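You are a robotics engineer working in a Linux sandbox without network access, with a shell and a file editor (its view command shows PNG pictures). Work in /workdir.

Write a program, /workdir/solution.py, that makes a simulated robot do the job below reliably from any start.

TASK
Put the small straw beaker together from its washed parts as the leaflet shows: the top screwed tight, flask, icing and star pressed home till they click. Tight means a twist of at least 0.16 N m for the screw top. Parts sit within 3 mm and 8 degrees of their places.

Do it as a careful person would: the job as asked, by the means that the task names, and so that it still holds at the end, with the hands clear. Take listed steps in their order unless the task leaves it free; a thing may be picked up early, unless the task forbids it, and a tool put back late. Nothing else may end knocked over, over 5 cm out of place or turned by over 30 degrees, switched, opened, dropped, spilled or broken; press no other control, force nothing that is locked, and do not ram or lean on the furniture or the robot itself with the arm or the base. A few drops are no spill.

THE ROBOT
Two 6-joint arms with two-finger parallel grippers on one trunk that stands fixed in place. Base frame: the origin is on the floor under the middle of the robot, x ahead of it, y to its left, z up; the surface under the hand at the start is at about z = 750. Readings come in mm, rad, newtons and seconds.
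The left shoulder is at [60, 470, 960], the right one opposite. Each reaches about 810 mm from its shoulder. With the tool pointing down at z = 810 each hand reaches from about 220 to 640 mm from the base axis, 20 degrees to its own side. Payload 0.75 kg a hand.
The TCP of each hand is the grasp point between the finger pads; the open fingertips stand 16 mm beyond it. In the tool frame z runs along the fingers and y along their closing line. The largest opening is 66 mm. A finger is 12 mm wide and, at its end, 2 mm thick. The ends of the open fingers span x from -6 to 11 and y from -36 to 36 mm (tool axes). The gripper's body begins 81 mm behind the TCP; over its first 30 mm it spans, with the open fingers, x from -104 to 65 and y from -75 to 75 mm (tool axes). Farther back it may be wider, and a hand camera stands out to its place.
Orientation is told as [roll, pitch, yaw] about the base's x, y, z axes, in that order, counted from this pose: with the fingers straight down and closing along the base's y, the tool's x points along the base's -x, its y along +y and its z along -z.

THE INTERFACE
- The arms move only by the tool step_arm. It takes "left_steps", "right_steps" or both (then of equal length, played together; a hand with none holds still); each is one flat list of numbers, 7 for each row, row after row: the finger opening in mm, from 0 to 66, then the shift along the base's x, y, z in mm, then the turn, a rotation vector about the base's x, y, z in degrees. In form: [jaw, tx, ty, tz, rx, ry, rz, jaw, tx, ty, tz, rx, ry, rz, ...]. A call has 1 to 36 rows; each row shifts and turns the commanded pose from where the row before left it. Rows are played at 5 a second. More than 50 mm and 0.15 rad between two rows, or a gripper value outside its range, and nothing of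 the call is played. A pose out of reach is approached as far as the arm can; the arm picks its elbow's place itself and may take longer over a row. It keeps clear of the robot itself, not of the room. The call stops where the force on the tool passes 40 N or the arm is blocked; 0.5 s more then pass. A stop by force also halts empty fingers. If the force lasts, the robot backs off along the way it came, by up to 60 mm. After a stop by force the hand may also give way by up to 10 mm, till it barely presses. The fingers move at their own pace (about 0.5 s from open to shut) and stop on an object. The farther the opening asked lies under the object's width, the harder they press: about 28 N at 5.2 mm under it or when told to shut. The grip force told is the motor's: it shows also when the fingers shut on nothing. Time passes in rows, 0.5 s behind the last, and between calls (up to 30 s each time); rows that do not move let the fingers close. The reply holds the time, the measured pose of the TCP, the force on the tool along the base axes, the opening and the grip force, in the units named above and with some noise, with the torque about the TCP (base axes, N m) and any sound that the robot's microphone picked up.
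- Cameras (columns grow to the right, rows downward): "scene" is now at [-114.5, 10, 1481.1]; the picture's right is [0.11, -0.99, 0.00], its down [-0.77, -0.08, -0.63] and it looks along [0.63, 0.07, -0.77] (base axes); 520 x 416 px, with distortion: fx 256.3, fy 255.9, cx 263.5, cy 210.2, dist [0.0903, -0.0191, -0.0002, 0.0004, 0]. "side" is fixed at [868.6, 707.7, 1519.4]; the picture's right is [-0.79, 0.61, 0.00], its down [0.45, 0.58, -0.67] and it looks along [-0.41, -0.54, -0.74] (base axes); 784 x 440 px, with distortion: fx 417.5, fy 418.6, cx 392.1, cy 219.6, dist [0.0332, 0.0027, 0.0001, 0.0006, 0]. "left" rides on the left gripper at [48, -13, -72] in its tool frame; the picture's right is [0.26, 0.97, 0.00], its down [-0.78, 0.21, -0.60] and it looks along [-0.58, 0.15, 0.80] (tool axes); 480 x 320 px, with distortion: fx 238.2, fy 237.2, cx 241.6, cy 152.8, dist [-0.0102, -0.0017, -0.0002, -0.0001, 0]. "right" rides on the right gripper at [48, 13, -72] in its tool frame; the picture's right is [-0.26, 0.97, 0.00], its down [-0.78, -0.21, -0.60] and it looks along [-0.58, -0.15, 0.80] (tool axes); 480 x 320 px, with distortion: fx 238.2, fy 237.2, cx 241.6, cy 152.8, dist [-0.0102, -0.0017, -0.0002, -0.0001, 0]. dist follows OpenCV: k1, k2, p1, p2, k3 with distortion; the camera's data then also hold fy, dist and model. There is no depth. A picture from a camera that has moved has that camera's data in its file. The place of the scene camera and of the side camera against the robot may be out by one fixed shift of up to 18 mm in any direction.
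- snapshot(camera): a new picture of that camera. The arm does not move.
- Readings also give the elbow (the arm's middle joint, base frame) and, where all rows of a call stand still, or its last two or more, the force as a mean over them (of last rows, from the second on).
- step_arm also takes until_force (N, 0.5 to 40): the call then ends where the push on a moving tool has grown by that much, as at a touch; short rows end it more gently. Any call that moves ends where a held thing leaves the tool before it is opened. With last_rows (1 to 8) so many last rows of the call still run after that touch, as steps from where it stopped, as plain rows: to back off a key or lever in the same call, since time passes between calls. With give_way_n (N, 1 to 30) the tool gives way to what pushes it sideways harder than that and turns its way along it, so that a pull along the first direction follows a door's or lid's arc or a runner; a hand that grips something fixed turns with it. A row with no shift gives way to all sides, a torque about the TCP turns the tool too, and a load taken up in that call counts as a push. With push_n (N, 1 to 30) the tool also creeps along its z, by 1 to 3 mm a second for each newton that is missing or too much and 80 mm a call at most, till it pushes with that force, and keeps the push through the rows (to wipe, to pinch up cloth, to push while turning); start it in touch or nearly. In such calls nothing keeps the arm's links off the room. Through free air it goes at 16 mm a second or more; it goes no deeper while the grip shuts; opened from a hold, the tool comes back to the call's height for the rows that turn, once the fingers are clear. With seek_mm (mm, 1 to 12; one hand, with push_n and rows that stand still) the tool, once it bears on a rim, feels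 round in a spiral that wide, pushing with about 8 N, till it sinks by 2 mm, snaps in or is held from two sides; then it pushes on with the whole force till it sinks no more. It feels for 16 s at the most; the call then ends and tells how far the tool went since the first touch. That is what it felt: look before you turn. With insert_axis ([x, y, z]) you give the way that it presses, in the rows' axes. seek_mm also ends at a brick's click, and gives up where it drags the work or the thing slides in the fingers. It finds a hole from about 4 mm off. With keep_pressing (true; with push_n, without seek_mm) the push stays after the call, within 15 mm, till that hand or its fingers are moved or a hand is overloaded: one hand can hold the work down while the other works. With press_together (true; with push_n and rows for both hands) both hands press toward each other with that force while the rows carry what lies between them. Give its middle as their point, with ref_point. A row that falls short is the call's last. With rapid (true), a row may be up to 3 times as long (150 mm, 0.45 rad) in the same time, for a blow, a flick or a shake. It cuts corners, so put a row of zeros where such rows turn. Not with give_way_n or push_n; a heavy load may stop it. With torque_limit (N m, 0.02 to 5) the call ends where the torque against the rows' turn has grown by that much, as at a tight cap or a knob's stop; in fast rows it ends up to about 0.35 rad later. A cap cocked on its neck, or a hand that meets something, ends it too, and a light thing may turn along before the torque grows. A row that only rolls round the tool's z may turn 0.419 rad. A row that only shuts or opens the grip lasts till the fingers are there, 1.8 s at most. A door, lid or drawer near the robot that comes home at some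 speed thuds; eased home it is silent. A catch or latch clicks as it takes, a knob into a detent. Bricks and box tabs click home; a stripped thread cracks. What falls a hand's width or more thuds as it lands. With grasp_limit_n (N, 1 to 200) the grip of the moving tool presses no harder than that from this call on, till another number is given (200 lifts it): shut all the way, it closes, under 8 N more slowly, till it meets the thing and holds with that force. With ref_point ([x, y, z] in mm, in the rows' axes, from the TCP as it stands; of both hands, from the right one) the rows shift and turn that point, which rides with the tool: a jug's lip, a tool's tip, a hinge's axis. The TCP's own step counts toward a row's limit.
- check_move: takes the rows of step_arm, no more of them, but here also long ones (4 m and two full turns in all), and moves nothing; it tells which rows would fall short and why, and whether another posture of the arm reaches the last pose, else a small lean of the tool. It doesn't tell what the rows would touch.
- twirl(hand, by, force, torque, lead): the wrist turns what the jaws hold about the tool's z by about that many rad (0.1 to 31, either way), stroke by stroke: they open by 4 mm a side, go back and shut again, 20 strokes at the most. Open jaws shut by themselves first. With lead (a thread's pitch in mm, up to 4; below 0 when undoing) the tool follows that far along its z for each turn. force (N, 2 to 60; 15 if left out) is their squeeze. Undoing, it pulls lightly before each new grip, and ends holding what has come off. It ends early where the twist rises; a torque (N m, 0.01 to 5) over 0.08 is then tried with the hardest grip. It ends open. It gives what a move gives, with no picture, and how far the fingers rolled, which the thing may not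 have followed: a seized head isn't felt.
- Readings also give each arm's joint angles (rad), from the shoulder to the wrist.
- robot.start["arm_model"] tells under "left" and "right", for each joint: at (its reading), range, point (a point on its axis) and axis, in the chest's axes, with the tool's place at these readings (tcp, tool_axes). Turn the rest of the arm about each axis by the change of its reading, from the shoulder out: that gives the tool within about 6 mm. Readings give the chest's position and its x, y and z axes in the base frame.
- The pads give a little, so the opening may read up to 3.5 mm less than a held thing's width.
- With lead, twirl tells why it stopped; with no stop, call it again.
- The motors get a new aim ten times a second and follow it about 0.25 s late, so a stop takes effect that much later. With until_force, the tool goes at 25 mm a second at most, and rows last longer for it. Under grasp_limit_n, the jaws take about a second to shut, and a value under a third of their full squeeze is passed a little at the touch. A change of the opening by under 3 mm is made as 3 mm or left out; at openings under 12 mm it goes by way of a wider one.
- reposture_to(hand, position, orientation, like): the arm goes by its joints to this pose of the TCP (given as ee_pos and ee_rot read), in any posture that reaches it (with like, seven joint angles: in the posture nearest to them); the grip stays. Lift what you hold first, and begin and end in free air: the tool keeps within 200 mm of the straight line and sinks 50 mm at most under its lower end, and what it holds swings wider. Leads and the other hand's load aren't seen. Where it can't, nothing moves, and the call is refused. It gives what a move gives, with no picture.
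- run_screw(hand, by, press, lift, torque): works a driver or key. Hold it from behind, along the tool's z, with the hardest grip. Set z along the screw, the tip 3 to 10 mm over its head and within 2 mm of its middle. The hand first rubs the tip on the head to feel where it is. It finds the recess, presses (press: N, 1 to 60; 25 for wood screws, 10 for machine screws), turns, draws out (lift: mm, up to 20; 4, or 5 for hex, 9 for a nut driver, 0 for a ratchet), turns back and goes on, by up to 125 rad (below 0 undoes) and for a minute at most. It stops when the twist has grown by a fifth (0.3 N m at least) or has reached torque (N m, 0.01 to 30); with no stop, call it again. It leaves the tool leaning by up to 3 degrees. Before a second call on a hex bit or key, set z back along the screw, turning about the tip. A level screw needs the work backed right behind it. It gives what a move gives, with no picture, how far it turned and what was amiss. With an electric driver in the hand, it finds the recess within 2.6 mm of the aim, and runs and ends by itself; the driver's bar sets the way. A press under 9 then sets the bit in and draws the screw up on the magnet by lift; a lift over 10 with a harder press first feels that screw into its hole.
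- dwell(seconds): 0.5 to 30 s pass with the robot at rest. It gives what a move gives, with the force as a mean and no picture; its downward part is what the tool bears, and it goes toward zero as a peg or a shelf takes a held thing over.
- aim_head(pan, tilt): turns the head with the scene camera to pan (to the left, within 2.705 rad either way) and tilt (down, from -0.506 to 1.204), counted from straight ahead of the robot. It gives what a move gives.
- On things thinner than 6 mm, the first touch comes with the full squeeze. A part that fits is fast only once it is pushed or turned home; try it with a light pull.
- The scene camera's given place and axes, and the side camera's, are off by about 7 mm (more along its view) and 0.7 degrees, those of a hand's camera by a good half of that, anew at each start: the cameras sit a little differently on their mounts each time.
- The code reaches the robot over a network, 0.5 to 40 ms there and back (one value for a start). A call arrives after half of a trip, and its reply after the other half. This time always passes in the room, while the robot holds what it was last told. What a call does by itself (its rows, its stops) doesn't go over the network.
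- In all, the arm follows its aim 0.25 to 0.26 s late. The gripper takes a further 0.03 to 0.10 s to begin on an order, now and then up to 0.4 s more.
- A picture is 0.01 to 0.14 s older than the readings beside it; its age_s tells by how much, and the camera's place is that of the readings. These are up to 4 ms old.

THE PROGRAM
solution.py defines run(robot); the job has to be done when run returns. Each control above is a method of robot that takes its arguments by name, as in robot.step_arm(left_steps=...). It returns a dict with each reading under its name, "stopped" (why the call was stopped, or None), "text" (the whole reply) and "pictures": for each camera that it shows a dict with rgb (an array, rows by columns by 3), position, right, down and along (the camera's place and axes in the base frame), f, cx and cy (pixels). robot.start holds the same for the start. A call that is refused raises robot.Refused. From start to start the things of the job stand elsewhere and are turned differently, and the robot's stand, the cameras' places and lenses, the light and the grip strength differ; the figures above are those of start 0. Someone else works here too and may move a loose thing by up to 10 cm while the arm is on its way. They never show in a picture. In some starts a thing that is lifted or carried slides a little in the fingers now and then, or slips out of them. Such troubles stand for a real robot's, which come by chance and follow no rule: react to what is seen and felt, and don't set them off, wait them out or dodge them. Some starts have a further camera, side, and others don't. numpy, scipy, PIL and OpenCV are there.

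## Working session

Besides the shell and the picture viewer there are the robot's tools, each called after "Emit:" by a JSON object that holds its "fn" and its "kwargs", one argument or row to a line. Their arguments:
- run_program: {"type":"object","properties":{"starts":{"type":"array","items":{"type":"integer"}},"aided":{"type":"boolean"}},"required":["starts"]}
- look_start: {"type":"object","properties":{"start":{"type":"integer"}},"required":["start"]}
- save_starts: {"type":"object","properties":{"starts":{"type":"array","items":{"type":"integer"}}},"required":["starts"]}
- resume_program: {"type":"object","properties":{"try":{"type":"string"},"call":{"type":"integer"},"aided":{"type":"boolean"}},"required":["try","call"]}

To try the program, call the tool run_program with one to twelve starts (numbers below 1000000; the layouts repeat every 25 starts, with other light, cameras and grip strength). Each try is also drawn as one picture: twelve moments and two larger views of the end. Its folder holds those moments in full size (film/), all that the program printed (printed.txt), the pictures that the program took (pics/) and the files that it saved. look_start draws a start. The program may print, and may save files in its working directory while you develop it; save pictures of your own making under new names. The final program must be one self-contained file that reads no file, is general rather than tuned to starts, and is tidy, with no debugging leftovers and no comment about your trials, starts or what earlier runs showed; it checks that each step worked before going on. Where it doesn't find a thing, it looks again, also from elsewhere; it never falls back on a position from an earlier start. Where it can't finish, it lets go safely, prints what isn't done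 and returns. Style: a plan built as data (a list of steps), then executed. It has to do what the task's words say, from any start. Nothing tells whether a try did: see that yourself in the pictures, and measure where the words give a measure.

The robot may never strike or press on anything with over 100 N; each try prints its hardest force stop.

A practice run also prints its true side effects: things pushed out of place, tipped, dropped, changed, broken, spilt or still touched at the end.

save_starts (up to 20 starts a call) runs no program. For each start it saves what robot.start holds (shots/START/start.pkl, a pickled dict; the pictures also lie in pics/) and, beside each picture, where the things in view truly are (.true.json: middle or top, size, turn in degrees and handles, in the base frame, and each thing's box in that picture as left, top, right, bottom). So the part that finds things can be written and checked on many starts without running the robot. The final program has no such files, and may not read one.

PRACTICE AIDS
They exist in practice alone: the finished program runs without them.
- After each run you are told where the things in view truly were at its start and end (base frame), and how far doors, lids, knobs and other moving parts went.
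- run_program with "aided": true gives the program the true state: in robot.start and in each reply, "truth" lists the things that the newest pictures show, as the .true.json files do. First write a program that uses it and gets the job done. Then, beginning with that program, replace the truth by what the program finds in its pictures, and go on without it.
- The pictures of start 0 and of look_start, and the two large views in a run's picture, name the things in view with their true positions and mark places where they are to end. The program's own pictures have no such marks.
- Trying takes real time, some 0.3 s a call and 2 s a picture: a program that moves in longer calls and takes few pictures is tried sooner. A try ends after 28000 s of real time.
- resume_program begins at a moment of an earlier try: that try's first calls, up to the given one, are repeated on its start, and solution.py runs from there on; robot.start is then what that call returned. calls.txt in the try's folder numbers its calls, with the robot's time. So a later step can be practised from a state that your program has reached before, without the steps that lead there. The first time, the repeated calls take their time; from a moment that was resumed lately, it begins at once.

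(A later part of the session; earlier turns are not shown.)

Emit:
{"fn": "run_program", "kwargs": {
  "starts": [500,501,502,503,504,509,512,514,516,520,522,523],
  "aided": false
}}

```text
start 500: the program ran to its end; ended at 1273 s after 1132 calls; force stops 0; side effects: none; picture: runs/074_start500/film.png
truly, at the start (base frame, mm): striped boot middle [393.0, 200.0, 767.0], turned -32.0 degrees; grip band middle [623.0, 553.0, 766.0], turned 165.0 degrees; handle collar middle [380.0, -79.0, 782.0], turned 105.0 degrees; fruit sieve middle [532.0, 298.0, 801.0], turned 67.0 degrees; seal ring middle [523.0, -30.0, 774.0], turned -95.0 degrees; straw middle [592.0, -226.0, 828.0], turned -95.0 degrees; carrying loop middle [515.0, -123.0, 774.0], turned -95.0 degrees; small flask middle [431.0, 482.0, 776.0], turned -87.0 degrees; screw top middle [542.0, 65.0, 770.0], turned 173.0 degrees; icing dome middle [528.0, 497.0, 759.0], turned -134.0 degrees; small star cap middle [374.0, -298.0, 757.0], turned 24.0 degrees; drying board middle [555.0, -128.0, 791.0], turned -95.0 degrees
truly, at the end (base frame, mm): striped boot middle [295.0, 49.0, 767.0], turned 1.0 degrees; grip band middle [295.0, 50.0, 801.0], turned 97.0 degrees; handle collar middle [295.0, 49.0, 837.0], turned -6.0 degrees; fruit sieve middle [296.0, 49.0, 845.0], turned 28.0 degrees; seal ring middle [296.0, 49.0, 894.0], turned -79.0 degrees; straw middle [296.0, 49.0, 876.0], turned -64.0 degrees; carrying loop middle [273.0, 53.0, 903.0], turned 172.0 degrees; small flask middle [295.0, 49.0, 822.0], turned 48.0 degrees; screw top middle [295.0, 49.0, 893.0], turned 163.0 degrees; icing dome middle [295.0, 49.0, 915.0], turned 147.0 degrees; small star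 cap middle [295.0, 49.0, 953.0], turned 175.0 degrees
The beaker is put together.

start 501: the program ran to its end; ended at 1264 s after 1162 calls; force stops 0; side effects: none; picture: runs/074_start501/film.png
truly, at the start (base frame, mm): striped boot middle [474.0, 183.0, 767.0], turned -105.0 degrees; grip band middle [501.0, 455.0, 766.0], turned 44.0 degrees; handle collar middle [522.0, -237.0, 786.0], turned 84.0 degrees; fruit sieve middle [603.0, 363.0, 801.0], turned -22.0 degrees; seal ring middle [518.0, 33.0, 774.0], turned -91.0 degrees; straw middle [599.0, -159.0, 828.0], turned -91.0 degrees; carrying loop middle [516.0, -61.0, 774.0], turned -91.0 degrees; small flask middle [677.0, 631.0, 776.0], turned 65.0 degrees; screw top middle [408.0, 279.0, 770.0], turned -79.0 degrees; icing dome middle [385.0, 662.0, 759.0], turned 74.0 degrees; small star cap middle [345.0, 183.0, 757.0], turned -56.0 degrees; drying board middle [556.0, -63.0, 791.0], turned -91.0 degrees; leaflet middle [760.0, 265.0, 883.0], turned -91.0 degrees
truly, at the end (base frame, mm): striped boot middle [301.0, -3.0, 767.0], turned -130.0 degrees; grip band middle [301.0, -3.0, 801.0], turned 39.0 degrees; handle collar middle [301.0, -3.0, 837.0], turned 1.0 degrees; fruit sieve middle [301.0, -4.0, 845.0], turned -69.0 degrees; seal ring middle [300.0, -4.0, 894.0], turned -77.0 degrees; straw middle [301.0, -3.0, 876.0], turned -54.0 degrees; carrying loop middle [277.0, -5.0, 903.0], turned -177.0 degrees; small flask middle [301.0, -3.0, 822.0], turned 83.0 degrees; screw top middle [301.0, -3.0, 893.0], turned -56.0 degrees; icing dome middle [301.0, -3.0, 915.0], turned -23.0 degrees; small star cap middle [301.0, -3.0, 953.0], turned 2.0 degrees
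The beaker is put together.

start 502: the program ran to its end; ended at 1429 s after 1247 calls; force stops 0; side effects: none; picture: runs/074_start502/film.png
truly, at the start (base frame, mm): striped boot middle [506.0, 286.0, 767.0], turned 8.0 degrees; grip band middle [498.0, 465.0, 766.0], turned 176.0 degrees; handle collar middle [583.0, -108.0, 786.0], turned 14.0 degrees; fruit sieve middle [444.0, 390.0, 801.0], turned 8.0 degrees; seal ring middle [464.0, 21.0, 774.0], turned -105.0 degrees; straw middle [498.0, -185.0, 828.0], turned -105.0 degrees; carrying loop middle [440.0, -70.0, 774.0], turned -105.0 degrees; small flask middle [753.0, 549.0, 776.0], turned 22.0 degrees; screw top middle [448.0, 178.0, 770.0], turned -48.0 degrees; icing dome middle [467.0, 566.0, 759.0], turned 109.0 degrees; small star cap middle [521.0, 25.0, 765.0], turned 61.0 degrees; drying board middle [479.0, -81.0, 791.0], turned -105.0 degrees
truly, at the end (base frame, mm): striped boot middle [305.0, -7.0, 767.0], turned -11.0 degrees; grip band middle [306.0, -8.0, 801.0], turned 162.0 degrees; handle collar middle [305.0, -7.0, 837.0], turned 0.0 degrees; fruit sieve middle [306.0, -7.0, 845.0], turned -50.0 degrees; seal ring middle [306.0, -7.0, 894.0], turned -133.0 degrees; straw middle [305.0, -7.0, 875.0], turned -78.0 degrees; carrying loop middle [281.0, -8.0, 903.0], turned -180.0 degrees; small flask middle [305.0, -7.0, 822.0], turned 101.0 degrees; screw top middle [305.0, -7.0, 893.0], turned -75.0 degrees; icing dome middle [305.0, -7.0, 915.0], turned -8.0 degrees; small star cap middle [305.0, -7.0, 953.0], turned 2.0 degrees
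flask: the flask could not be made out in the fingers
The beaker is put together.

start 503: the program ran to its end; ended at 1488 s after 1250 calls; force stops 0; side effects: none; picture: runs/074_start503/film.png
truly, at the start (base frame, mm): striped boot middle [483.0, 243.0, 767.0], turned 169.0 degrees; grip band middle [367.0, 336.0, 766.0], turned -96.0 degrees; handle collar middle [658.0, -155.0, 765.0], turned 42.0 degrees; fruit sieve middle [561.0, 403.0, 801.0], turned 17.0 degrees; seal ring middle [501.0, -79.0, 774.0], turned -88.0 degrees; straw middle [594.0, -266.0, 828.0], turned -88.0 degrees; carrying loop middle [505.0, -173.0, 774.0], turned -88.0 degrees; small flask middle [371.0, 174.0, 776.0], turned -115.0 degrees; screw top middle [557.0, 99.0, 770.0], turned 160.0 degrees; icing dome middle [578.0, 294.0, 759.0], turned 70.0 degrees; small star cap middle [347.0, -37.0, 757.0], turned -48.0 degrees; drying board middle [545.0, -173.0, 791.0], turned -88.0 degrees; leaflet middle [778.0, 237.0, 883.0], turned -83.0 degrees
truly, at the end (base frame, mm): striped boot middle [290.0, 37.0, 767.0], turned 124.0 degrees; grip band middle [289.0, 37.0, 801.0], turned -86.0 degrees; handle collar middle [290.0, 37.0, 837.0], turned -179.0 degrees; fruit sieve middle [290.0, 37.0, 845.0], turned -39.0 degrees; seal ring middle [290.0, 38.0, 894.0], turned -97.0 degrees; straw middle [290.0, 37.0, 875.0], turned 157.0 degrees; carrying loop middle [266.0, 37.0, 903.0], turned -179.0 degrees; small flask middle [290.0, 37.0, 822.0], turned 49.0 degrees; screw top middle [290.0, 37.0, 893.0], turned 111.0 degrees; icing dome middle [290.0, 37.0, 915.0], turned 60.0 degrees; small star cap middle [290.0, 37.0, 953.0], turned -179.0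 degrees
The beaker is put together.

start 504: the program ran to its end; ended at 1508 s after 1220 calls; force stops 0; side effects: sip lid is still touched; sip strap is still touched; picture: runs/074_start504/film.png
truly, at the start (base frame, mm): striped boot middle [416.0, 204.0, 767.0], turned -57.0 degrees; grip band middle [271.0, 311.0, 766.0], turned -5.0 degrees; handle collar middle [620.0, -186.0, 782.0], turned 87.0 degrees; fruit sieve middle [399.0, 396.0, 801.0], turned 165.0 degrees; seal ring middle [392.0, -51.0, 774.0], turned -91.0 degrees; straw middle [474.0, -242.0, 828.0], turned -91.0 degrees; carrying loop middle [391.0, -145.0, 774.0], turned -91.0 degrees; small flask middle [320.0, 563.0, 776.0], turned 79.0 degrees; screw top middle [308.0, 133.0, 770.0], turned 26.0 degrees; icing dome middle [454.0, 482.0, 759.0], turned 176.0 degrees; small star cap middle [432.0, 65.0, 757.0], turned -24.0 degrees; drying board middle [430.0, -147.0, 791.0], turned -91.0 degrees; leaflet middle [686.0, 237.0, 883.0], turned -88.0 degrees
truly, at the end (base frame, mm): striped boot middle [287.0, -4.0, 786.0], turned -173.0 degrees; grip band middle [259.0, -3.0, 805.0], turned -80.0 degrees; handle collar middle [230.0, -2.0, 825.0], turned 89.0 degrees; fruit sieve middle [224.0, -3.0, 831.0], turned 20.0 degrees; seal ring middle [184.0, -1.0, 859.0], turned 152.0 degrees; straw middle [198.0, -1.0, 847.0], turned -136.0 degrees; carrying loop middle [171.0, 20.0, 855.0], turned 105.0 degrees; small flask middle [242.0, -3.0, 818.0], turned -64.0 degrees; screw top middle [185.0, -1.0, 858.0], turned -131.0 degrees; icing dome middle [167.0, 0.0, 871.0], turned -6.0 degrees; small star cap middle [136.0, 1.0, 893.0], turned -97.0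 degrees; drying board middle [429.0, -146.0, 791.0], turned -90.0 degrees
star: the left arm was stopped: stopped in row 1 (left hand): the held thing left the tool; the commanded pose is now the measured one
star: the beaker is not seen standing
star: the beaker is not seen standing
star: the beaker is not seen standing
star: the beaker is not seen standing
star: the beaker is not seen standing
star: the beaker is not seen standing
Not done: fitting the star, lining up the collar, lining up the loop

start 509: the program ran to its end; ended at 1488 s after 1284 calls; force stops 0; side effects: none; picture: runs/074_start509/film.png
truly, at the start (base frame, mm): striped boot middle [538.0, 272.0, 767.0], turned -27.0 degrees; grip band middle [375.0, 195.0, 766.0], turned 146.0 degrees; handle collar middle [426.0, -120.0, 782.0], turned 103.0 degrees; fruit sieve middle [406.0, 327.0, 801.0], turned -154.0 degrees; seal ring middle [520.0, -99.0, 774.0], turned -82.0 degrees; straw middle [631.0, -276.0, 828.0], turned -82.0 degrees; carrying loop middle [533.0, -193.0, 774.0], turned -82.0 degrees; small flask middle [412.0, 59.0, 776.0], turned -92.0 degrees; screw top middle [490.0, 580.0, 770.0], turned 0.0 degrees; icing dome middle [572.0, 502.0, 759.0], turned -126.0 degrees; small star cap middle [584.0, -317.0, 765.0], turned 84.0 degrees; drying board middle [573.0, -188.0, 791.0], turned -82.0 degrees
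truly, at the end (base frame, mm): striped boot middle [296.0, 7.0, 767.0], turned -48.0 degrees; grip band middle [297.0, 7.0, 801.0], turned 176.0 degrees; handle collar middle [296.0, 7.0, 837.0], turned 3.0 degrees; fruit sieve middle [296.0, 7.0, 845.0], turned 163.0 degrees; seal ring middle [297.0, 7.0, 894.0], turned -91.0 degrees; straw middle [296.0, 7.0, 876.0], turned -44.0 degrees; carrying loop middle [273.0, 6.0, 903.0], turned -177.0 degrees; small flask middle [296.0, 7.0, 822.0], turned -70.0 degrees; screw top middle [296.0, 7.0, 893.0], turned -88.0 degrees; icing dome middle [296.0, 7.0, 915.0], turned 105.0 degrees; small star cap middle [296.0, 7.0, 953.0], turned -174.0 degrees
star: the star is not found where it was seen
star: the star is not found where it was seen
The beaker is put together.

start 512: the program ran to its end; ended at 1376 s after 1176 calls; force stops 0; side effects: none; picture: runs/074_start512/film.png
truly, at the start (base frame, mm): striped boot middle [444.0, 330.0, 767.0], turned 147.0 degrees; grip band middle [372.0, 208.0, 766.0], turned -107.0 degrees; handle collar middle [578.0, -312.0, 782.0], turned 148.0 degrees; fruit sieve middle [406.0, 464.0, 801.0], turned 13.0 degrees; seal ring middle [349.0, -169.0, 774.0], turned -72.0 degrees; straw middle [490.0, -323.0, 828.0], turned -72.0 degrees; carrying loop middle [379.0, -258.0, 774.0], turned -72.0 degrees; small flask middle [521.0, 190.0, 776.0], turned -101.0 degrees; screw top middle [375.0, 23.0, 770.0], turned 158.0 degrees; icing dome middle [569.0, 390.0, 759.0], turned -164.0 degrees; small star cap middle [440.0, -365.0, 765.0], turned -76.0 degrees; drying board middle [417.0, -247.0, 791.0], turned -72.0 degrees; leaflet middle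 [702.0, 121.0, 883.0], turned -88.0 degrees
truly, at the end (base frame, mm): striped boot middle [302.0, -59.0, 767.0], turned 147.0 degrees; grip band middle [301.0, -59.0, 801.0], turned -87.0 degrees; handle collar middle [302.0, -59.0, 837.0], turned 179.0 degrees; fruit sieve middle [302.0, -59.0, 845.0], turned 3.0 degrees; seal ring middle [301.0, -59.0, 894.0], turned -65.0 degrees; straw middle [302.0, -59.0, 876.0], turned -38.0 degrees; carrying loop middle [279.0, -59.0, 903.0], turned 179.0 degrees; small flask middle [302.0, -59.0, 822.0], turned 48.0 degrees; screw top middle [302.0, -59.0, 893.0], turned 143.0 degrees; icing dome middle [302.0, -59.0, 915.0], turned 169.0 degrees; small star cap middle [302.0, -59.0, 953.0], turned 179.0 degrees; drying board middle [414.0, -247.0, 791.0], turned -71.0 degrees
The beaker is put together.

start 514: the program ran to its end; ended at 1415 s after 1270 calls; force stops 0; side effects: none; picture: runs/074_start514/film.png
truly, at the start (base frame, mm): striped boot middle [370.0, 108.0, 767.0], turned -149.0 degrees; grip band middle [483.0, 199.0, 766.0], turned 21.0 degrees; handle collar middle [327.0, -213.0, 782.0], turned -43.0 degrees; fruit sieve middle [522.0, 104.0, 801.0], turned -6.0 degrees; seal ring middle [395.0, -59.0, 774.0], turned -79.0 degrees; straw middle [513.0, -230.0, 828.0], turned -79.0 degrees; carrying loop middle [412.0, -151.0, 774.0], turned -79.0 degrees; small flask middle [599.0, 264.0, 776.0], turned 120.0 degrees; screw top middle [361.0, 372.0, 770.0], turned -23.0 degrees; icing dome middle [356.0, 497.0, 759.0], turned -162.0 degrees; small star cap middle [512.0, -181.0, 765.0], turned -148.0 degrees; drying board middle [451.0, -145.0, 791.0],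 turned -79.0 degrees
truly, at the end (base frame, mm): striped boot middle [297.0, 25.0, 767.0], turned -174.0 degrees; grip band middle [298.0, 26.0, 801.0], turned 2.0 degrees; handle collar middle [298.0, 24.0, 837.0], turned -12.0 degrees; fruit sieve middle [298.0, 25.0, 845.0], turned -28.0 degrees; seal ring middle [297.0, 24.0, 894.0], turned -125.0 degrees; straw middle [297.0, 25.0, 876.0], turned -53.0 degrees; carrying loop middle [274.0, 30.0, 903.0], turned 167.0 degrees; small flask middle [297.0, 25.0, 822.0], turned -20.0 degrees; screw top middle [297.0, 25.0, 893.0], turned -66.0 degrees; icing dome middle [297.0, 25.0, 915.0], turned 109.0 degrees; small star cap middle [297.0, 25.0, 953.0], turned 168.0 degrees; drying board middle [450.0, -145.0, 791.0], turned -79.0 degrees
flask: the flask could not be made out in the fingers
The beaker is put together.

start 516: the program ran to its end; ended at 1408 s after 1223 calls; force stops 0; side effects: none; picture: runs/074_start516/film.png
truly, at the start (base frame, mm): striped boot middle [571.0, 98.0, 767.0], turned 156.0 degrees; grip band middle [396.0, 218.0, 766.0], turned 124.0 degrees; handle collar middle [365.0, 32.0, 782.0], turned 13.0 degrees; fruit sieve middle [508.0, 468.0, 801.0], turned -92.0 degrees; seal ring middle [424.0, -37.0, 774.0], turned -86.0 degrees; straw middle [521.0, -221.0, 828.0], turned -86.0 degrees; carrying loop middle [430.0, -131.0, 774.0], turned -86.0 degrees; small flask middle [538.0, 259.0, 776.0], turned -20.0 degrees; screw top middle [473.0, 371.0, 770.0], turned -11.0 degrees; icing dome middle [364.0, 382.0, 759.0], turned 135.0 degrees; small star cap middle [509.0, -331.0, 757.0], turned 45.0 degrees; drying board middle [470.0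, -129.0, 791.0], turned -86.0 degrees; leaflet middle [735.0, 154.0, 883.0], turned -91.0 degrees
truly, at the end (base frame, mm): striped boot middle [313.0, -57.0, 767.0], turned 132.0 degrees; grip band middle [314.0, -58.0, 801.0], turned 169.0 degrees; handle collar middle [314.0, -57.0, 837.0], turned 0.0 degrees; fruit sieve middle [314.0, -57.0, 845.0], turned -134.0 degrees; seal ring middle [314.0, -57.0, 894.0], turned -98.0 degrees; straw middle [313.0, -57.0, 876.0], turned -57.0 degrees; carrying loop middle [290.0, -56.0, 903.0], turned 178.0 degrees; small flask middle [313.0, -57.0, 822.0], turned -79.0 degrees; screw top middle [313.0, -57.0, 893.0], turned 19.0 degrees; icing dome middle [313.0, -57.0, 915.0], turned -175.0 degrees; small star cap middle [313.0, -57.0, 953.0], turned 180.0 degrees
collar: the fingers missed
collar: no hand can take the collar to its place
The beaker is put together.

start 520: the program ran to its end; ended at 842 s after 751 calls; force stops 0; side effects: none; picture: runs/074_start520/film.png
truly, at the start (base frame, mm): striped boot middle [582.0, 293.0, 767.0], turned -19.0 degrees; grip band middle [346.0, 512.0, 766.0], turned 95.0 degrees; handle collar middle [669.0, -200.0, 782.0], turned -93.0 degrees; fruit sieve middle [631.0, 648.0, 801.0], turned -77.0 degrees; seal ring middle [487.0, 38.0, 774.0], turned -86.0 degrees; straw middle [586.0, -145.0, 828.0], turned -86.0 degrees; carrying loop middle [494.0, -56.0, 774.0], turned -86.0 degrees; small flask middle [349.0, 253.0, 776.0], turned -80.0 degrees; screw top middle [557.0, 166.0, 770.0], turned 17.0 degrees; icing dome middle [520.0, 510.0, 759.0], turned -93.0 degrees; small star cap middle [375.0, 56.0, 757.0], turned -150.0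 degrees; drying board middle [534.0, -54.0, 791.0], turned -86.0 degrees
truly, at the end (base frame, mm): striped boot middle [289.0, -20.0, 767.0], turned -62.0 degrees; grip band middle [288.0, -20.0, 801.0], turned 99.0 degrees; handle collar middle [289.0, -20.0, 837.0], turned 3.0 degrees; fruit sieve middle [289.0, -20.0, 845.0], turned -160.0 degrees; seal ring middle [475.0, 50.0, 772.0], turned -116.0 degrees; straw middle [581.0, -138.0, 828.0], turned -87.0 degrees; carrying loop middle [492.0, -46.0, 774.0], turned -88.0 degrees; small flask middle [289.0, -20.0, 822.0], turned 50.0 degrees; screw top middle [557.0, 166.0, 770.0], turned 17.0 degrees; icing dome middle [520.0, 510.0, 759.0], turned -93.0 degrees; small star cap middle [375.0, 56.0, 757.0], turned -150.0 degrees
seal: the fingers missed
seal: the fingers missed
seal: the fingers missed
seal: the fingers missed
seal: the fingers missed
seal: the fingers missed
seal: the fingers missed
Not done: fitting the seal, fitting the top, fitting the straw, fitting the loop, fitting the icing, fitting the star, lining up the collar, lining up the loop

start 522: the program ran to its end; ended at 1381 s after 1228 calls; force stops 0; side effects: none; picture: runs/074_start522/film.png
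truly, at the start (base frame, mm): striped boot middle [580.0, 254.0, 767.0], turned -97.0 degrees; grip band middle [380.0, 145.0, 766.0], turned -16.0 degrees; handle collar middle [377.0, -2.0, 782.0], turned 150.0 degrees; fruit sieve middle [533.0, 577.0, 801.0], turned -120.0 degrees; seal ring middle [517.0, -76.0, 774.0], turned -92.0 degrees; straw middle [595.0, -269.0, 828.0], turned -92.0 degrees; carrying loop middle [514.0, -170.0, 774.0], turned -92.0 degrees; small flask middle [523.0, 108.0, 776.0], turned 80.0 degrees; screw top middle [368.0, 260.0, 770.0], turned 17.0 degrees; icing dome middle [534.0, 346.0, 759.0], turned -106.0 degrees; small star cap middle [417.0, -142.0, 757.0], turned 63.0 degrees; drying board middle [554.0, -172.0, 791.0], turned -92.0 degrees
truly, at the end (base frame, mm): striped boot middle [300.0, -57.0, 767.0], turned -102.0 degrees; grip band middle [301.0, -57.0, 801.0], turned 5.0 degrees; handle collar middle [300.0, -58.0, 837.0], turned -168.0 degrees; fruit sieve middle [300.0, -58.0, 845.0], turned 165.0 degrees; seal ring middle [300.0, -58.0, 894.0], turned -177.0 degrees; straw middle [300.0, -58.0, 876.0], turned -53.0 degrees; carrying loop middle [276.0, -62.0, 903.0], turned -169.0 degrees; small flask middle [300.0, -57.0, 822.0], turned 160.0 degrees; screw top middle [300.0, -57.0, 893.0], turned 85.0 degrees; icing dome middle [300.0, -57.0, 915.0], turned -116.0 degrees; small star cap middle [300.0, -57.0, 953.0], turned -167.0 degrees
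boot: the fingers missed
The beaker is put together.

start 523: the program ran to its end; ended at 774 s after 371 calls; force stops 0; side effects: none; picture: runs/074_start523/film.png
truly, at the start (base frame, mm): striped boot middle [371.0, 220.0, 767.0], turned -90.0 degrees; grip band middle [399.0, 383.0, 766.0], turned -94.0 degrees; handle collar middle [521.0, 54.0, 782.0], turned -162.0 degrees; fruit sieve middle [540.0, 454.0, 801.0], turned -48.0 degrees; seal ring middle [500.0, -52.0, 774.0], turned -97.0 degrees; straw middle [561.0, -251.0, 828.0], turned -97.0 degrees; carrying loop middle [488.0, -146.0, 774.0], turned -97.0 degrees; small flask middle [572.0, 339.0, 776.0], turned -43.0 degrees; screw top middle [541.0, 179.0, 770.0], turned -164.0 degrees; icing dome middle [336.0, 499.0, 759.0], turned -24.0 degrees; small star cap middle [671.0, -137.0, 757.0], turned -119.0 degrees; drying board middle [528.0, -152.0, 791.0], turned -97.0 degrees
truly, at the end (base frame, mm): 
boot: the left arm was stopped: stopped in row 6 (left hand): the held thing left the tool; the commanded pose is now the measured one
boot: the boot is nowhere to be seen
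boot: the boot is nowhere to be seen
boot: the boot is nowhere to be seen
boot: the boot is nowhere to be seen
boot: the boot is nowhere to be seen
boot: the boot is nowhere to be seen
Not done: fitting the boot, fitting the flask, fitting the band, fitting the collar, fitting the sieve, fitting the seal, fitting the top, fitting the straw, fitting the loop, fitting the icing, fitting the star, lining up the collar, lining up the loop
```

```bash
cd /workdir; ls runs | tail -15; wc -l src/*.py; for s in 504 520 523; do echo == $s; cat runs/074_start$s/printed.txt; done
```

```text
072_start478
072_start479
073_start436
074_start500
074_start501
074_start502
074_start503
074_start504
074_start509
074_start512
074_start514
074_start516
074_start520
074_start522
074_start523
   191 src/a_geom.py
   178 src/b_parts.py
   335 src/c_vision.py
   238 src/d_find.py
   379 src/e_motion.py
   130 src/f_grasp.py
  1038 src/g_job.py
  2489 total
== 504
star: the left arm was stopped: stopped in row 1 (left hand): the held thing left the tool; the commanded pose is now the measured one
star: the beaker is not seen standing
star: the beaker is not seen standing
star: the beaker is not seen standing
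star: the beaker is not seen standing
star: the beaker is not seen standing
star: the beaker is not seen standing
Not done: fitting the star, lining up the collar, lining up the loop
== 520
seal: the fingers missed
seal: the fingers missed
seal: the fingers missed
seal: the fingers missed
seal: the fingers missed
seal: the fingers missed
seal: the fingers missed
Not done: fitting the seal, fitting the top, fitting the straw, fitting the loop, fitting the icing, fitting the star, lining up the collar, lining up the loop
== 523
boot: the left arm was stopped: stopped in row 6 (left hand): the held thing left the tool; the commanded pose is now the measured one
boot: the boot is nowhere to be seen
boot: the boot is nowhere to be seen
boot: the boot is nowhere to be seen
boot: the boot is nowhere to be seen
boot: the boot is nowhere to be seen
boot: the boot is nowhere to be seen
Not done: fitting the boot, fitting the flask, fitting the band, fitting the collar, fitting the sieve, fitting the seal, fitting the top, fitting the straw, fitting the loop, fitting the icing, fitting the star, lining up the collar, lining up the loop
```

```bash
cd /workdir; cat src/a_geom.py src/b_parts.py
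```

```text
"""Puts the small straw beaker together from its washed parts, as the leaflet shows.

Both hand cameras survey the table. Fitting models of the parts to these pictures finds the parts
and calibrates the arms. Each part is then picked, measured in the hand, lined up over the beaker
by sight, set down by feel and checked. Lengths are in mm, angles in rad.
"""
import contextlib
import itertools
from dataclasses import dataclass, replace

import cv2
import numpy as np
from scipy.spatial import cKDTree
from scipy.spatial.transform import Rotation

# ---------------------------------------------------------------- geometry and kinematics

TABLE = 750.0
X, Y, Z = np.eye(3)
DEG = np.pi / 180
HANDS = ("left", "right")
OTHER = {"left": "right", "right": "left"}
SIDE = {"left": 1, "right": -1}
SHOULDER = {hand: np.array([60.0, 470.0 * SIDE[hand], 960.0]) for hand in HANDS}
UPPER_ARM, FOREARM, HAND_LENGTH = np.array([59.55, 0.0, 300.0]), 300.0, 199.8
JOINT_LOW = np.array([-3.054, -1.815, 0.035, -3.054, -1.832, -3.054])
JOINT_HIGH = np.array([3.054, 1.221, 3.106, 3.054, 2.199, 3.054])
TOOL_DOWN = np.diag([-1.0, 1.0, -1.0])
OPEN = 66.0


def unit(v):
    return np.asarray(v, float) / np.linalg.norm(v)


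def turn(rotvec):
    return cv2.Rodrigues(np.asarray(rotvec, float))[0]


def rotvec_of(rotation):
    return Rotation.from_matrix(rotation).as_rotvec()


def wrap(angle, period=2 * np.pi):
    return (angle + period / 2) % period - period / 2


def heading(v):
    return np.arctan2(v[1], v[0])


def angle_between(a, b):
    return np.arccos(np.clip(np.dot(unit(a), unit(b)), -1, 1))


def swing(a, b):
    """The smallest rotation that takes direction a to direction b."""
    axis = np.cross(a, b)
    return turn(axis / (np.linalg.norm(axis) + 1e-12) * angle_between(a, b))


def frame(position=(0, 0, 0), rotation=np.eye(3)):
    pose = np.eye(4)
    pose[:3, :3], pose[:3, 3] = rotation, position
    return pose


def inverse(pose):
    return np.linalg.inv(pose)


def shifted(pose, shift):
    return frame(pose[:3, 3] + shift, pose[:3, :3])


def apply(pose, points):
    return np.asarray(points, float) @ pose[:3, :3].T + pose[:3, 3]


def twist_between(a, b):
    """The rotation vector that turns pose a as pose b is turned."""
    return rotvec_of(b[:3, :3] @ a[:3, :3].T)


def tool_rotation(yaw, lean=0.0):
    """Fingers down and closing level, their tips leaning toward the heading yaw."""
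    return turn(yaw * Z) @ turn(-lean * Y) @ TOOL_DOWN


def forward(hand, q):
    """The tool's pose, the elbow and the wrist at the joint angles q."""
    spin = -SIDE[hand] * Z
    rotation = turn(q[0] * spin) @ turn(q[1] * Y)
    elbow = SHOULDER[hand] + rotation @ UPPER_ARM
    rotation = rotation @ turn(q[2] * Y)
    wrist = elbow + FOREARM * rotation[:, 2]
    rotation = rotation @ turn(q[3] * spin) @ turn(q[4] * Y) @ turn(q[5] * spin)
    return frame(wrist + HAND_LENGTH * rotation[:, 2], rotation), elbow, wrist


def joints_for(hand, pose):
    """Joint angles for a tool pose with the elbow up; None where the wrist is out of reach."""
    wrist = pose[:3, 3] - HAND_LENGTH * pose[:3, 2] - SHOULDER[hand]
    length, crook = np.linalg.norm(UPPER_ARM), np.arctan2(UPPER_ARM[0], UPPER_ARM[2])
    cosine = (wrist @ wrist - length ** 2 - FOREARM ** 2) / (2 * length * FOREARM)
    if abs(cosine) >= 1:
        return None
    bend, waist = np.arccos(cosine), heading(wrist)
    shoulder = (np.arctan2(np.hypot(*wrist[:2]), wrist[2]) - crook
                - np.arctan2(FOREARM * np.sin(bend), length + FOREARM * cosine))
    rest = (turn(waist * Z) @ turn((shoulder + bend + crook) * Y)).T @ pose[:3, :3]
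    sign = -SIDE[hand]
    return np.array([sign * waist, shoulder, bend + crook, sign * heading(rest[:, 2]),
                     np.arccos(np.clip(rest[2, 2], -1, 1)), sign * np.arctan2(rest[2, 1], -rest[2, 0])])


# ---------------------------------------------------------------- meshes


def skin(rings, closed=False):
    """Triangles over a row of vertex rings; the ends are capped unless the row closes on itself."""
    rings = np.asarray(rings, float)
    count, size = rings.shape[:2]
    vertices, faces = rings.reshape(-1, 3), []
    for i, j in itertools.product(range(count - 1 + closed), range(size)):
        a, b = i * size + j, i * size + (j + 1) % size
        c, d = (i + 1) % count * size + (j + 1) % size, (i + 1) % count * size + j
        faces += [(a, b, c), (a, c, d)]
    if not closed:
        last, centre = (count - 1) * size, len(vertices)
        vertices = np.vstack([vertices, rings[0].mean(0), rings[-1].mean(0)])
        for j in range(size):
            faces += [(centre, (j + 1) % size, j), (centre + 1, last + j, last + (j + 1) % size)]
    faces = np.array(faces)
    return vertices, faces if np.linalg.det(vertices[faces]).sum() > 0 else faces[:, ::-1]


def lathe(profile, hollow=True, at=(0, 0), sides=40):
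    """A turned body from (radius, height) points; a hollow one's profile is its wall's section."""
    angles = np.arange(sides) * 2 * np.pi / sides
    return skin([np.c_[at[0] + r * np.cos(angles), at[1] + r * np.sin(angles), np.full(sides, z)]
                 for r, z in profile], hollow)


def ring(inner, outer, low, high, at=(0, 0)):
    return lathe([(inner, low), (outer, low), (outer, high), (inner, high)], at=at)


def box(low, high):
    corners = [(low[0], low[1]), (high[0], low[1]), (high[0], high[1]), (low[0], high[1])]
    return skin([[(x, y, z) for x, y in corners] for z in (low[2], high[2])])


def tube(path, radius):
    """A round bar along (x, z) points."""
    path = np.array([(x, 0.0, z) for x, z in path])
    angles = np.arange(12)[:, None] * np.pi / 6
    return skin([point + radius * (np.cos(angles) * Y + np.sin(angles) * np.cross(unit(along), Y))
                 for point, along in zip(path, np.gradient(path, axis=0))])


class Mesh:
    """Closed pieces of triangles, with each edge's two faces."""

    def __init__(self, *pieces):
        starts = np.cumsum([0] + [len(vertices) for vertices, _ in pieces])
        self.vertices = np.vstack([vertices for vertices, _ in pieces])
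        self.faces = np.vstack([faces + start for (_, faces), start in zip(pieces, starts)])
        corners = self.vertices[self.faces]
        normals = np.cross(corners[:, 1] - corners[:, 0], corners[:, 2] - corners[:, 0])
        self.areas = np.linalg.norm(normals, axis=1) / 2
        self.normals = normals / (2 * self.areas[:, None] + 1e-12)
        self.middles = corners.mean(1)
        pairs = np.sort(np.stack([self.faces, np.roll(self.faces, -1, 1)], 2).reshape(-1, 2), 1)
        order = np.lexsort(pairs.T)
        self.edges, self.sides = pairs[order[::2]], order.reshape(-1, 2) // 3
        self.sharp = (self.normals[self.sides[:, 0]] * self.normals[self.sides[:, 1]]).sum(1) < 0.6
        self.centre = (self.vertices.min(0) + self.vertices.max(0)) / 2
        self.radius = np.linalg.norm(self.vertices - self.centre, axis=1).max()

    def facing(self, eye):
        return ((eye - self.middles) * self.normals).sum(1) > 0

    def cloud(self, spacing):
        """Points all over the surface, about that far apart."""
        random = np.random.default_rng(0)
        count = int(8 * self.areas.sum() / spacing ** 2)
        faces = random.choice(len(self.faces), count, p=self.areas / self.areas.sum())
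        points = (random.dirichlet([1, 1, 1], count)[:, :, None] * self.vertices[self.faces[faces]]).sum(1)
        points = np.vstack([self.vertices, points])
        return points[np.unique(np.round(points / spacing), axis=0, return_index=True)[1]]


# ---------------------------------------------------------------- the things of the job


@dataclass
class Grip:
    """Where the fingers meet a part: at a height, aside along its x and across along its y, with their tips depth beyond.

    They close across its axis, from any of the spins round it and leans from it (in degrees), unless canted about its y.
    closing moves the point along the closing line, to take a wall; corner moves it across the fingertip.
    Where the part is thin, they feel for what it lies on.
    """
    height: float
    width: float
    depth: float
    squeeze: float
    spins: tuple = tuple(range(0, 360, 10))
    aside: float = 0.0
    across: float = 0.0
    closing: float = 0.0
    leans: tuple = tuple(range(-170, 181, 10))
    corner: float = 0.0
    cant: float = 0.0
    thin: bool = False
    cost: float = 0.0

    @property
    def pad(self):
        return np.array([FINGER_MIDDLE + self.corner, 0, FINGER_TIP - self.depth])


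@dataclass
class Part:
    """A thing's shape about its own axis, z, and how it looks, lies and may be held.

    grips are good for fitting it, shifting ones only for moving it about on the table, ends for swinging it
    round its axis, and the crown for pressing it down. It lies at one of the tilts in rests, and tips into
    one of them if it is let go at a tilt in perches.
    """
    name: str
    mesh: Mesh
    colour: complex = None
    stands_out: callable = None
    rests: tuple = (0,)
    perches: tuple = ()
    grips: tuple = ()
    shifting: tuple = ()
    ends: tuple = ()
    crown: Grip = None
    symmetry: float = 0.0
    clear: bool = False
    soft: bool = False
    rim: tuple = None
    trusted: callable = lambda points: np.ones(len(points), bool)

    def __post_init__(self):
        self.cloud = self.mesh.cloud(max(2.0, self.mesh.radius / 30))
        self.sparse = self.mesh.cloud(max(5.0, self.mesh.radius / 9))


def chroma(rgb):
    """Hue and saturation as one complex number."""
    red, green, blue = np.moveaxis(np.asarray(rgb, np.float32), -1, 0)
    light = (red + green + blue) / 3 + 15
    return (red - (green + blue) / 2) / light + 0.866j * (green - blue) / light


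def brightness(rgb):
    return np.log(rgb.sum(-1) + 30)


def darkness(rgb):
    return -brightness(rgb)


def blueness(rgb):
    return 2.5 * (np.log(rgb[..., 2] + 15) - np.log(rgb[..., 0] + 15))


def finger_mesh(side):
    sections = [(17.8, -1.6, 8.4, 0, 1.5), (-32, -19.1, 18.2, 4.6, 23.3), (-44, -29, 29, 5, 28), (-58, -29, 29, 5, 28)]
    return Mesh(skin([[(back, side * inner, z), (front, side * inner, z), (front, side * outer, z),
                       (back, side * outer, z)] for z, back, front, inner, outer in sections]))


def collar_mesh():
    handle = np.array([(30, 1), (49.5, -0.3), (56.2, -6.5), (61.8, -26), (61.4, -32.2), (54.8, -46.8), (50.5, -56)])
    return Mesh(ring(21.5, 28, 0, 4.8), tube(handle, 4.2), tube(handle * [-1, 1], 4.2))


def icing_mesh():
    angles = np.arange(40) * np.pi / 20
    profile = [(4, 0, 0), (24.4, 0, 0.6), (26.2, 1.9, 0.6), (26.2, 9, 0.6), (21.7, 14.8, 0.4), (10, 17, 0), (4, 17.5, 0)]
    return Mesh(skin([np.c_[(r + wave * np.cos(8 * angles))[:, None] * np.c_[np.cos(angles), np.sin(angles)],
                            np.full(40, z)] for r, z, wave in profile], closed=True))


def star_mesh():
    angles, radii = np.arange(10) * np.pi / 5, np.tile([20, 12.1], 5)
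    faces = [np.c_[radii * np.sin(angles), np.full(10, y), 37.5 + radii * np.cos(angles)] for y in (-5.3, 5.3)]
    return Mesh(skin(faces), ring(4.2, 7.5, 0, 26.6))


def board_mesh():
    return Mesh(box((-130, -75, 0), (130, 75, 8)), ring(4.5, 8, 7, 55, (95, 45)),
                box((-101, -64, 7), (-89, -16, 22)), lathe([(15, 21), (15, 26.5)], False, (-95, -40)),
                box((-41, -46, 7), (36, -34, 22)), lathe([(8, 21), (8, 26.5)], False, (-25, -40)),
                lathe([(23, 7), (23, 76), (20, 76), (20, 82)], False, (-35, 35)),
                lathe([(3, 7), (3, 28)], False, (95, -40), 12))


def leaflet_mesh():
    return Mesh(skin([[(x, 0, 0), (x, 147, 265), (x, 149, 264), (x, 2, 0)] for x in (-210, 210)]))


def crown(height, opening, spins=Grip.spins):
    """Fingertips that far apart, just over a face at that height that they can press on."""
    return Grip(height + 3, opening, 0, 0, spins, leans=(0, 10, 20, 30))


FINE = tuple(range(-175, 181, 5))
ALONG, ACROSS, NEARLY_ACROSS = (90, 270), (0, 180), (0, 15, 30, 150, 165, 180, 195, 210, 330, 345)
PARTS = {part.name: part for part in [
    Part("boot", Mesh(lathe([(28, 0), (32, 0), (36, 35.3), (28, 35.3)])), stands_out=brightness,
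         grips=[Grip(28, 8, 6, 10, closing=31.5)], soft=True, rim=(32, 35.3)),
    Part("flask", Mesh(lathe([(25.8, 0), (25.8, 107.5), (20.3, 108.6), (20.3, 133), (17.5, 133), (17.5, 113)], False)),
         stands_out=blueness, rests=(90, 0), grips=[Grip(75, 52, 12, 40), Grip(92, 52, 12, 40, cost=1)],
         shifting=[Grip(height, 52, 12, 40, cost=1) for height in (20, 50)], crown=crown(133, 36.5), clear=True),
    Part("band", Mesh(ring(27, 30, 0, 31.6)), chroma((170, 150, 25)), rests=(0, 90),
         grips=[Grip(29, 3, 3, 20, closing=28.5)], shifting=[Grip(15.8, 60, 6, 4, cost=4)], crown=crown(31.6, 55)),
    Part("collar", collar_mesh(), chroma((215, 115, 160)), rests=(0, 68, 180), perches=(88,), symmetry=np.pi,
         grips=[Grip(2.4, 56, 5, 15, NEARLY_ACROSS), Grip(2.4, 56, 5, 20, (45, 60, 120, 135, 225, 240, 300, 315), cost=1)],
         shifting=[Grip(height, 8.4, depth, 25, spins, side * aside, cost=5 - depth / 2) for side in (-1, 1) for depth in (6, 3)
                   for height, aside, spins in ((-29, 61.6, range(0, 360, 20)), (0.2, 42, ACROSS))],
         ends=[Grip(height, 8.4, 10, 6, spins, side * aside, cost=cost) for side in (-1, 1) for height, aside, spins, cost
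               in ((-6.5, 56.2, ACROSS, 0), (-29, 61.6, ACROSS, 0), (-29, 61.6, NEARLY_ACROSS, 2))],
         crown=crown(4.8, 47, NEARLY_ACROSS)),
    Part("sieve", Mesh(lathe([(14.6, 0), (16.1, 2.8), (16.1, 95.8), (20.4, 95.8), (20.4, 97.6), (16.3, 97.6),
                              (16.3, 101), (14.4, 101), (14.4, 80)], False)),
         chroma((190, 45, 40)), rests=(0, 87, 180), grips=[Grip(96.7, 41, 3, 12)], crown=crown(97.6, 35),
         shifting=[Grip(height, 32, 5, 12, leans=range(50, 131, 10), cost=2) for height in (15, 45, 70)]),
    Part("seal", Mesh(ring(16.9, 20.4, 0, 4.8)), chroma((45, 100, 185)),
         grips=[Grip(8.2, 3.5, 0, 200, spins, closing=19.3, leans=(30,), corner=4.1, cost=cost)
                for spins, cost in (((-8, 0, 8, 172, 180, 188), 0), (Grip.spins, 6))]),
    Part("top", Mesh(lathe([(22, 0), (27.1, 0), (27.1, 27.4), (8.8, 27.4), (8.8, 39), (4, 39), (4, 24), (22, 24)])),
         chroma((135, 75, 42)), rests=(0, 90, 155), grips=[Grip(17, 54, 8, 20)]),
    Part("straw", Mesh(lathe([(3.5, 0), (3.5, 106.5), (7.3, 106.5), (7.3, 109.7), (3.5, 109.7), (3.5, 139)],
                             False, sides=20)),
         chroma((180, 100, 22)), rests=(88,), crown=crown(109.7, 10), soft=True,
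         grips=[Grip(126, 7, 5, 8), Grip(126, 7, 2, 8, cost=1), Grip(126, 7, 0, 8, cost=3)],
         shifting=[Grip(height, 7, depth, 8, leans=range(60, 121, 10), thin=True, cost=3 - depth)
                   for height in (15, 40, 65, 90) for depth in (2, 0)]),
    Part("loop", Mesh(ring(10, 15, 0, 4.2), ring(11, 15, 0, 4.2, (48, 0)), box((12, -5, 0.01), (35.5, 5, 4.19))),
         chroma((135, 90, 190)), symmetry=2 * np.pi, crown=crown(4.2, 23, ACROSS), soft=True,
         grips=[Grip(2.1, 30, 4, 10, ACROSS, aside=48), Grip(2.6, 30, 1.4, 1, ACROSS, aside=48, thin=True, cost=8)],
         ends=[Grip(2.1, 30, 8, 5, NEARLY_ACROSS, aside=48)]),
    Part("icing", icing_mesh(), chroma((110, 190, 175)), rests=(0, 180), perches=(70,), symmetry=np.pi / 4,
         grips=[Grip(5.5, 52, 3.5, 40), Grip(6.2, 52, 2.4, 40, cost=1), Grip(6.6, 52, 1.2, 40, cost=3)],
         crown=crown(17.2, 16)),
    Part("star", star_mesh(), chroma((215, 115, 160)), rests=(93,), symmetry=np.pi,
         grips=[Grip(42, 40, depth, 40, ALONG, cost=(3 - depth) / 2) for depth in (3, 1.5, 0)], crown=crown(57.5, 0, ACROSS),
         shifting=[Grip(height, width, depth, 20, ALONG, leans=FINE, cant=cant, cost=2.5 - depth / 2 + dearer)
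                   for height, width, cants, dearer in ((38, 40, range(-40, 41, 10), 0), (38, 40, (-57, -50, 50, 57), 1),
                                                        (11, 15, [0], 0), (29, 58, range(70, 111, 10), 1))
                   for cant in cants for depth in (2.5, 0)]),
    Part("board", board_mesh(), stands_out=brightness, symmetry=2 * np.pi, shifting=[Grip(62, 46, 12, 40, aside=-35, across=35)]),
    Part("leaflet", leaflet_mesh(), stands_out=brightness, symmetry=2 * np.pi),
]}
BOARD_HALF, BOARD_THICKNESS = np.array([130, 75]), 8
ON_BOARD = {"seal": frame((-95, -40, 22)), "loop": frame((-25, -40, 22)), "straw": frame((95, 45, 8))}

FINGER_TIP, FINGER_MIDDLE = 17.8, 3.4
HAND_BOXES = np.array([[(-37, -75, -125), (37, 75, -81)], [(30, -35, -115), (65, 35, -78)],
                       [(-105, -35, -190), (0, 35, -86)], [(-35, -40, -235), (35, 40, -111)]], float)
HAND_PIECES = {side: Part("finger", finger_mesh(side), stands_out=darkness, trusted=lambda points: points[:, 2] > -20)
               for side in (-1, 1)}
HAND_PIECES[0] = Part("gripper", Mesh(*(box(*corners) for corners in HAND_BOXES)))
```

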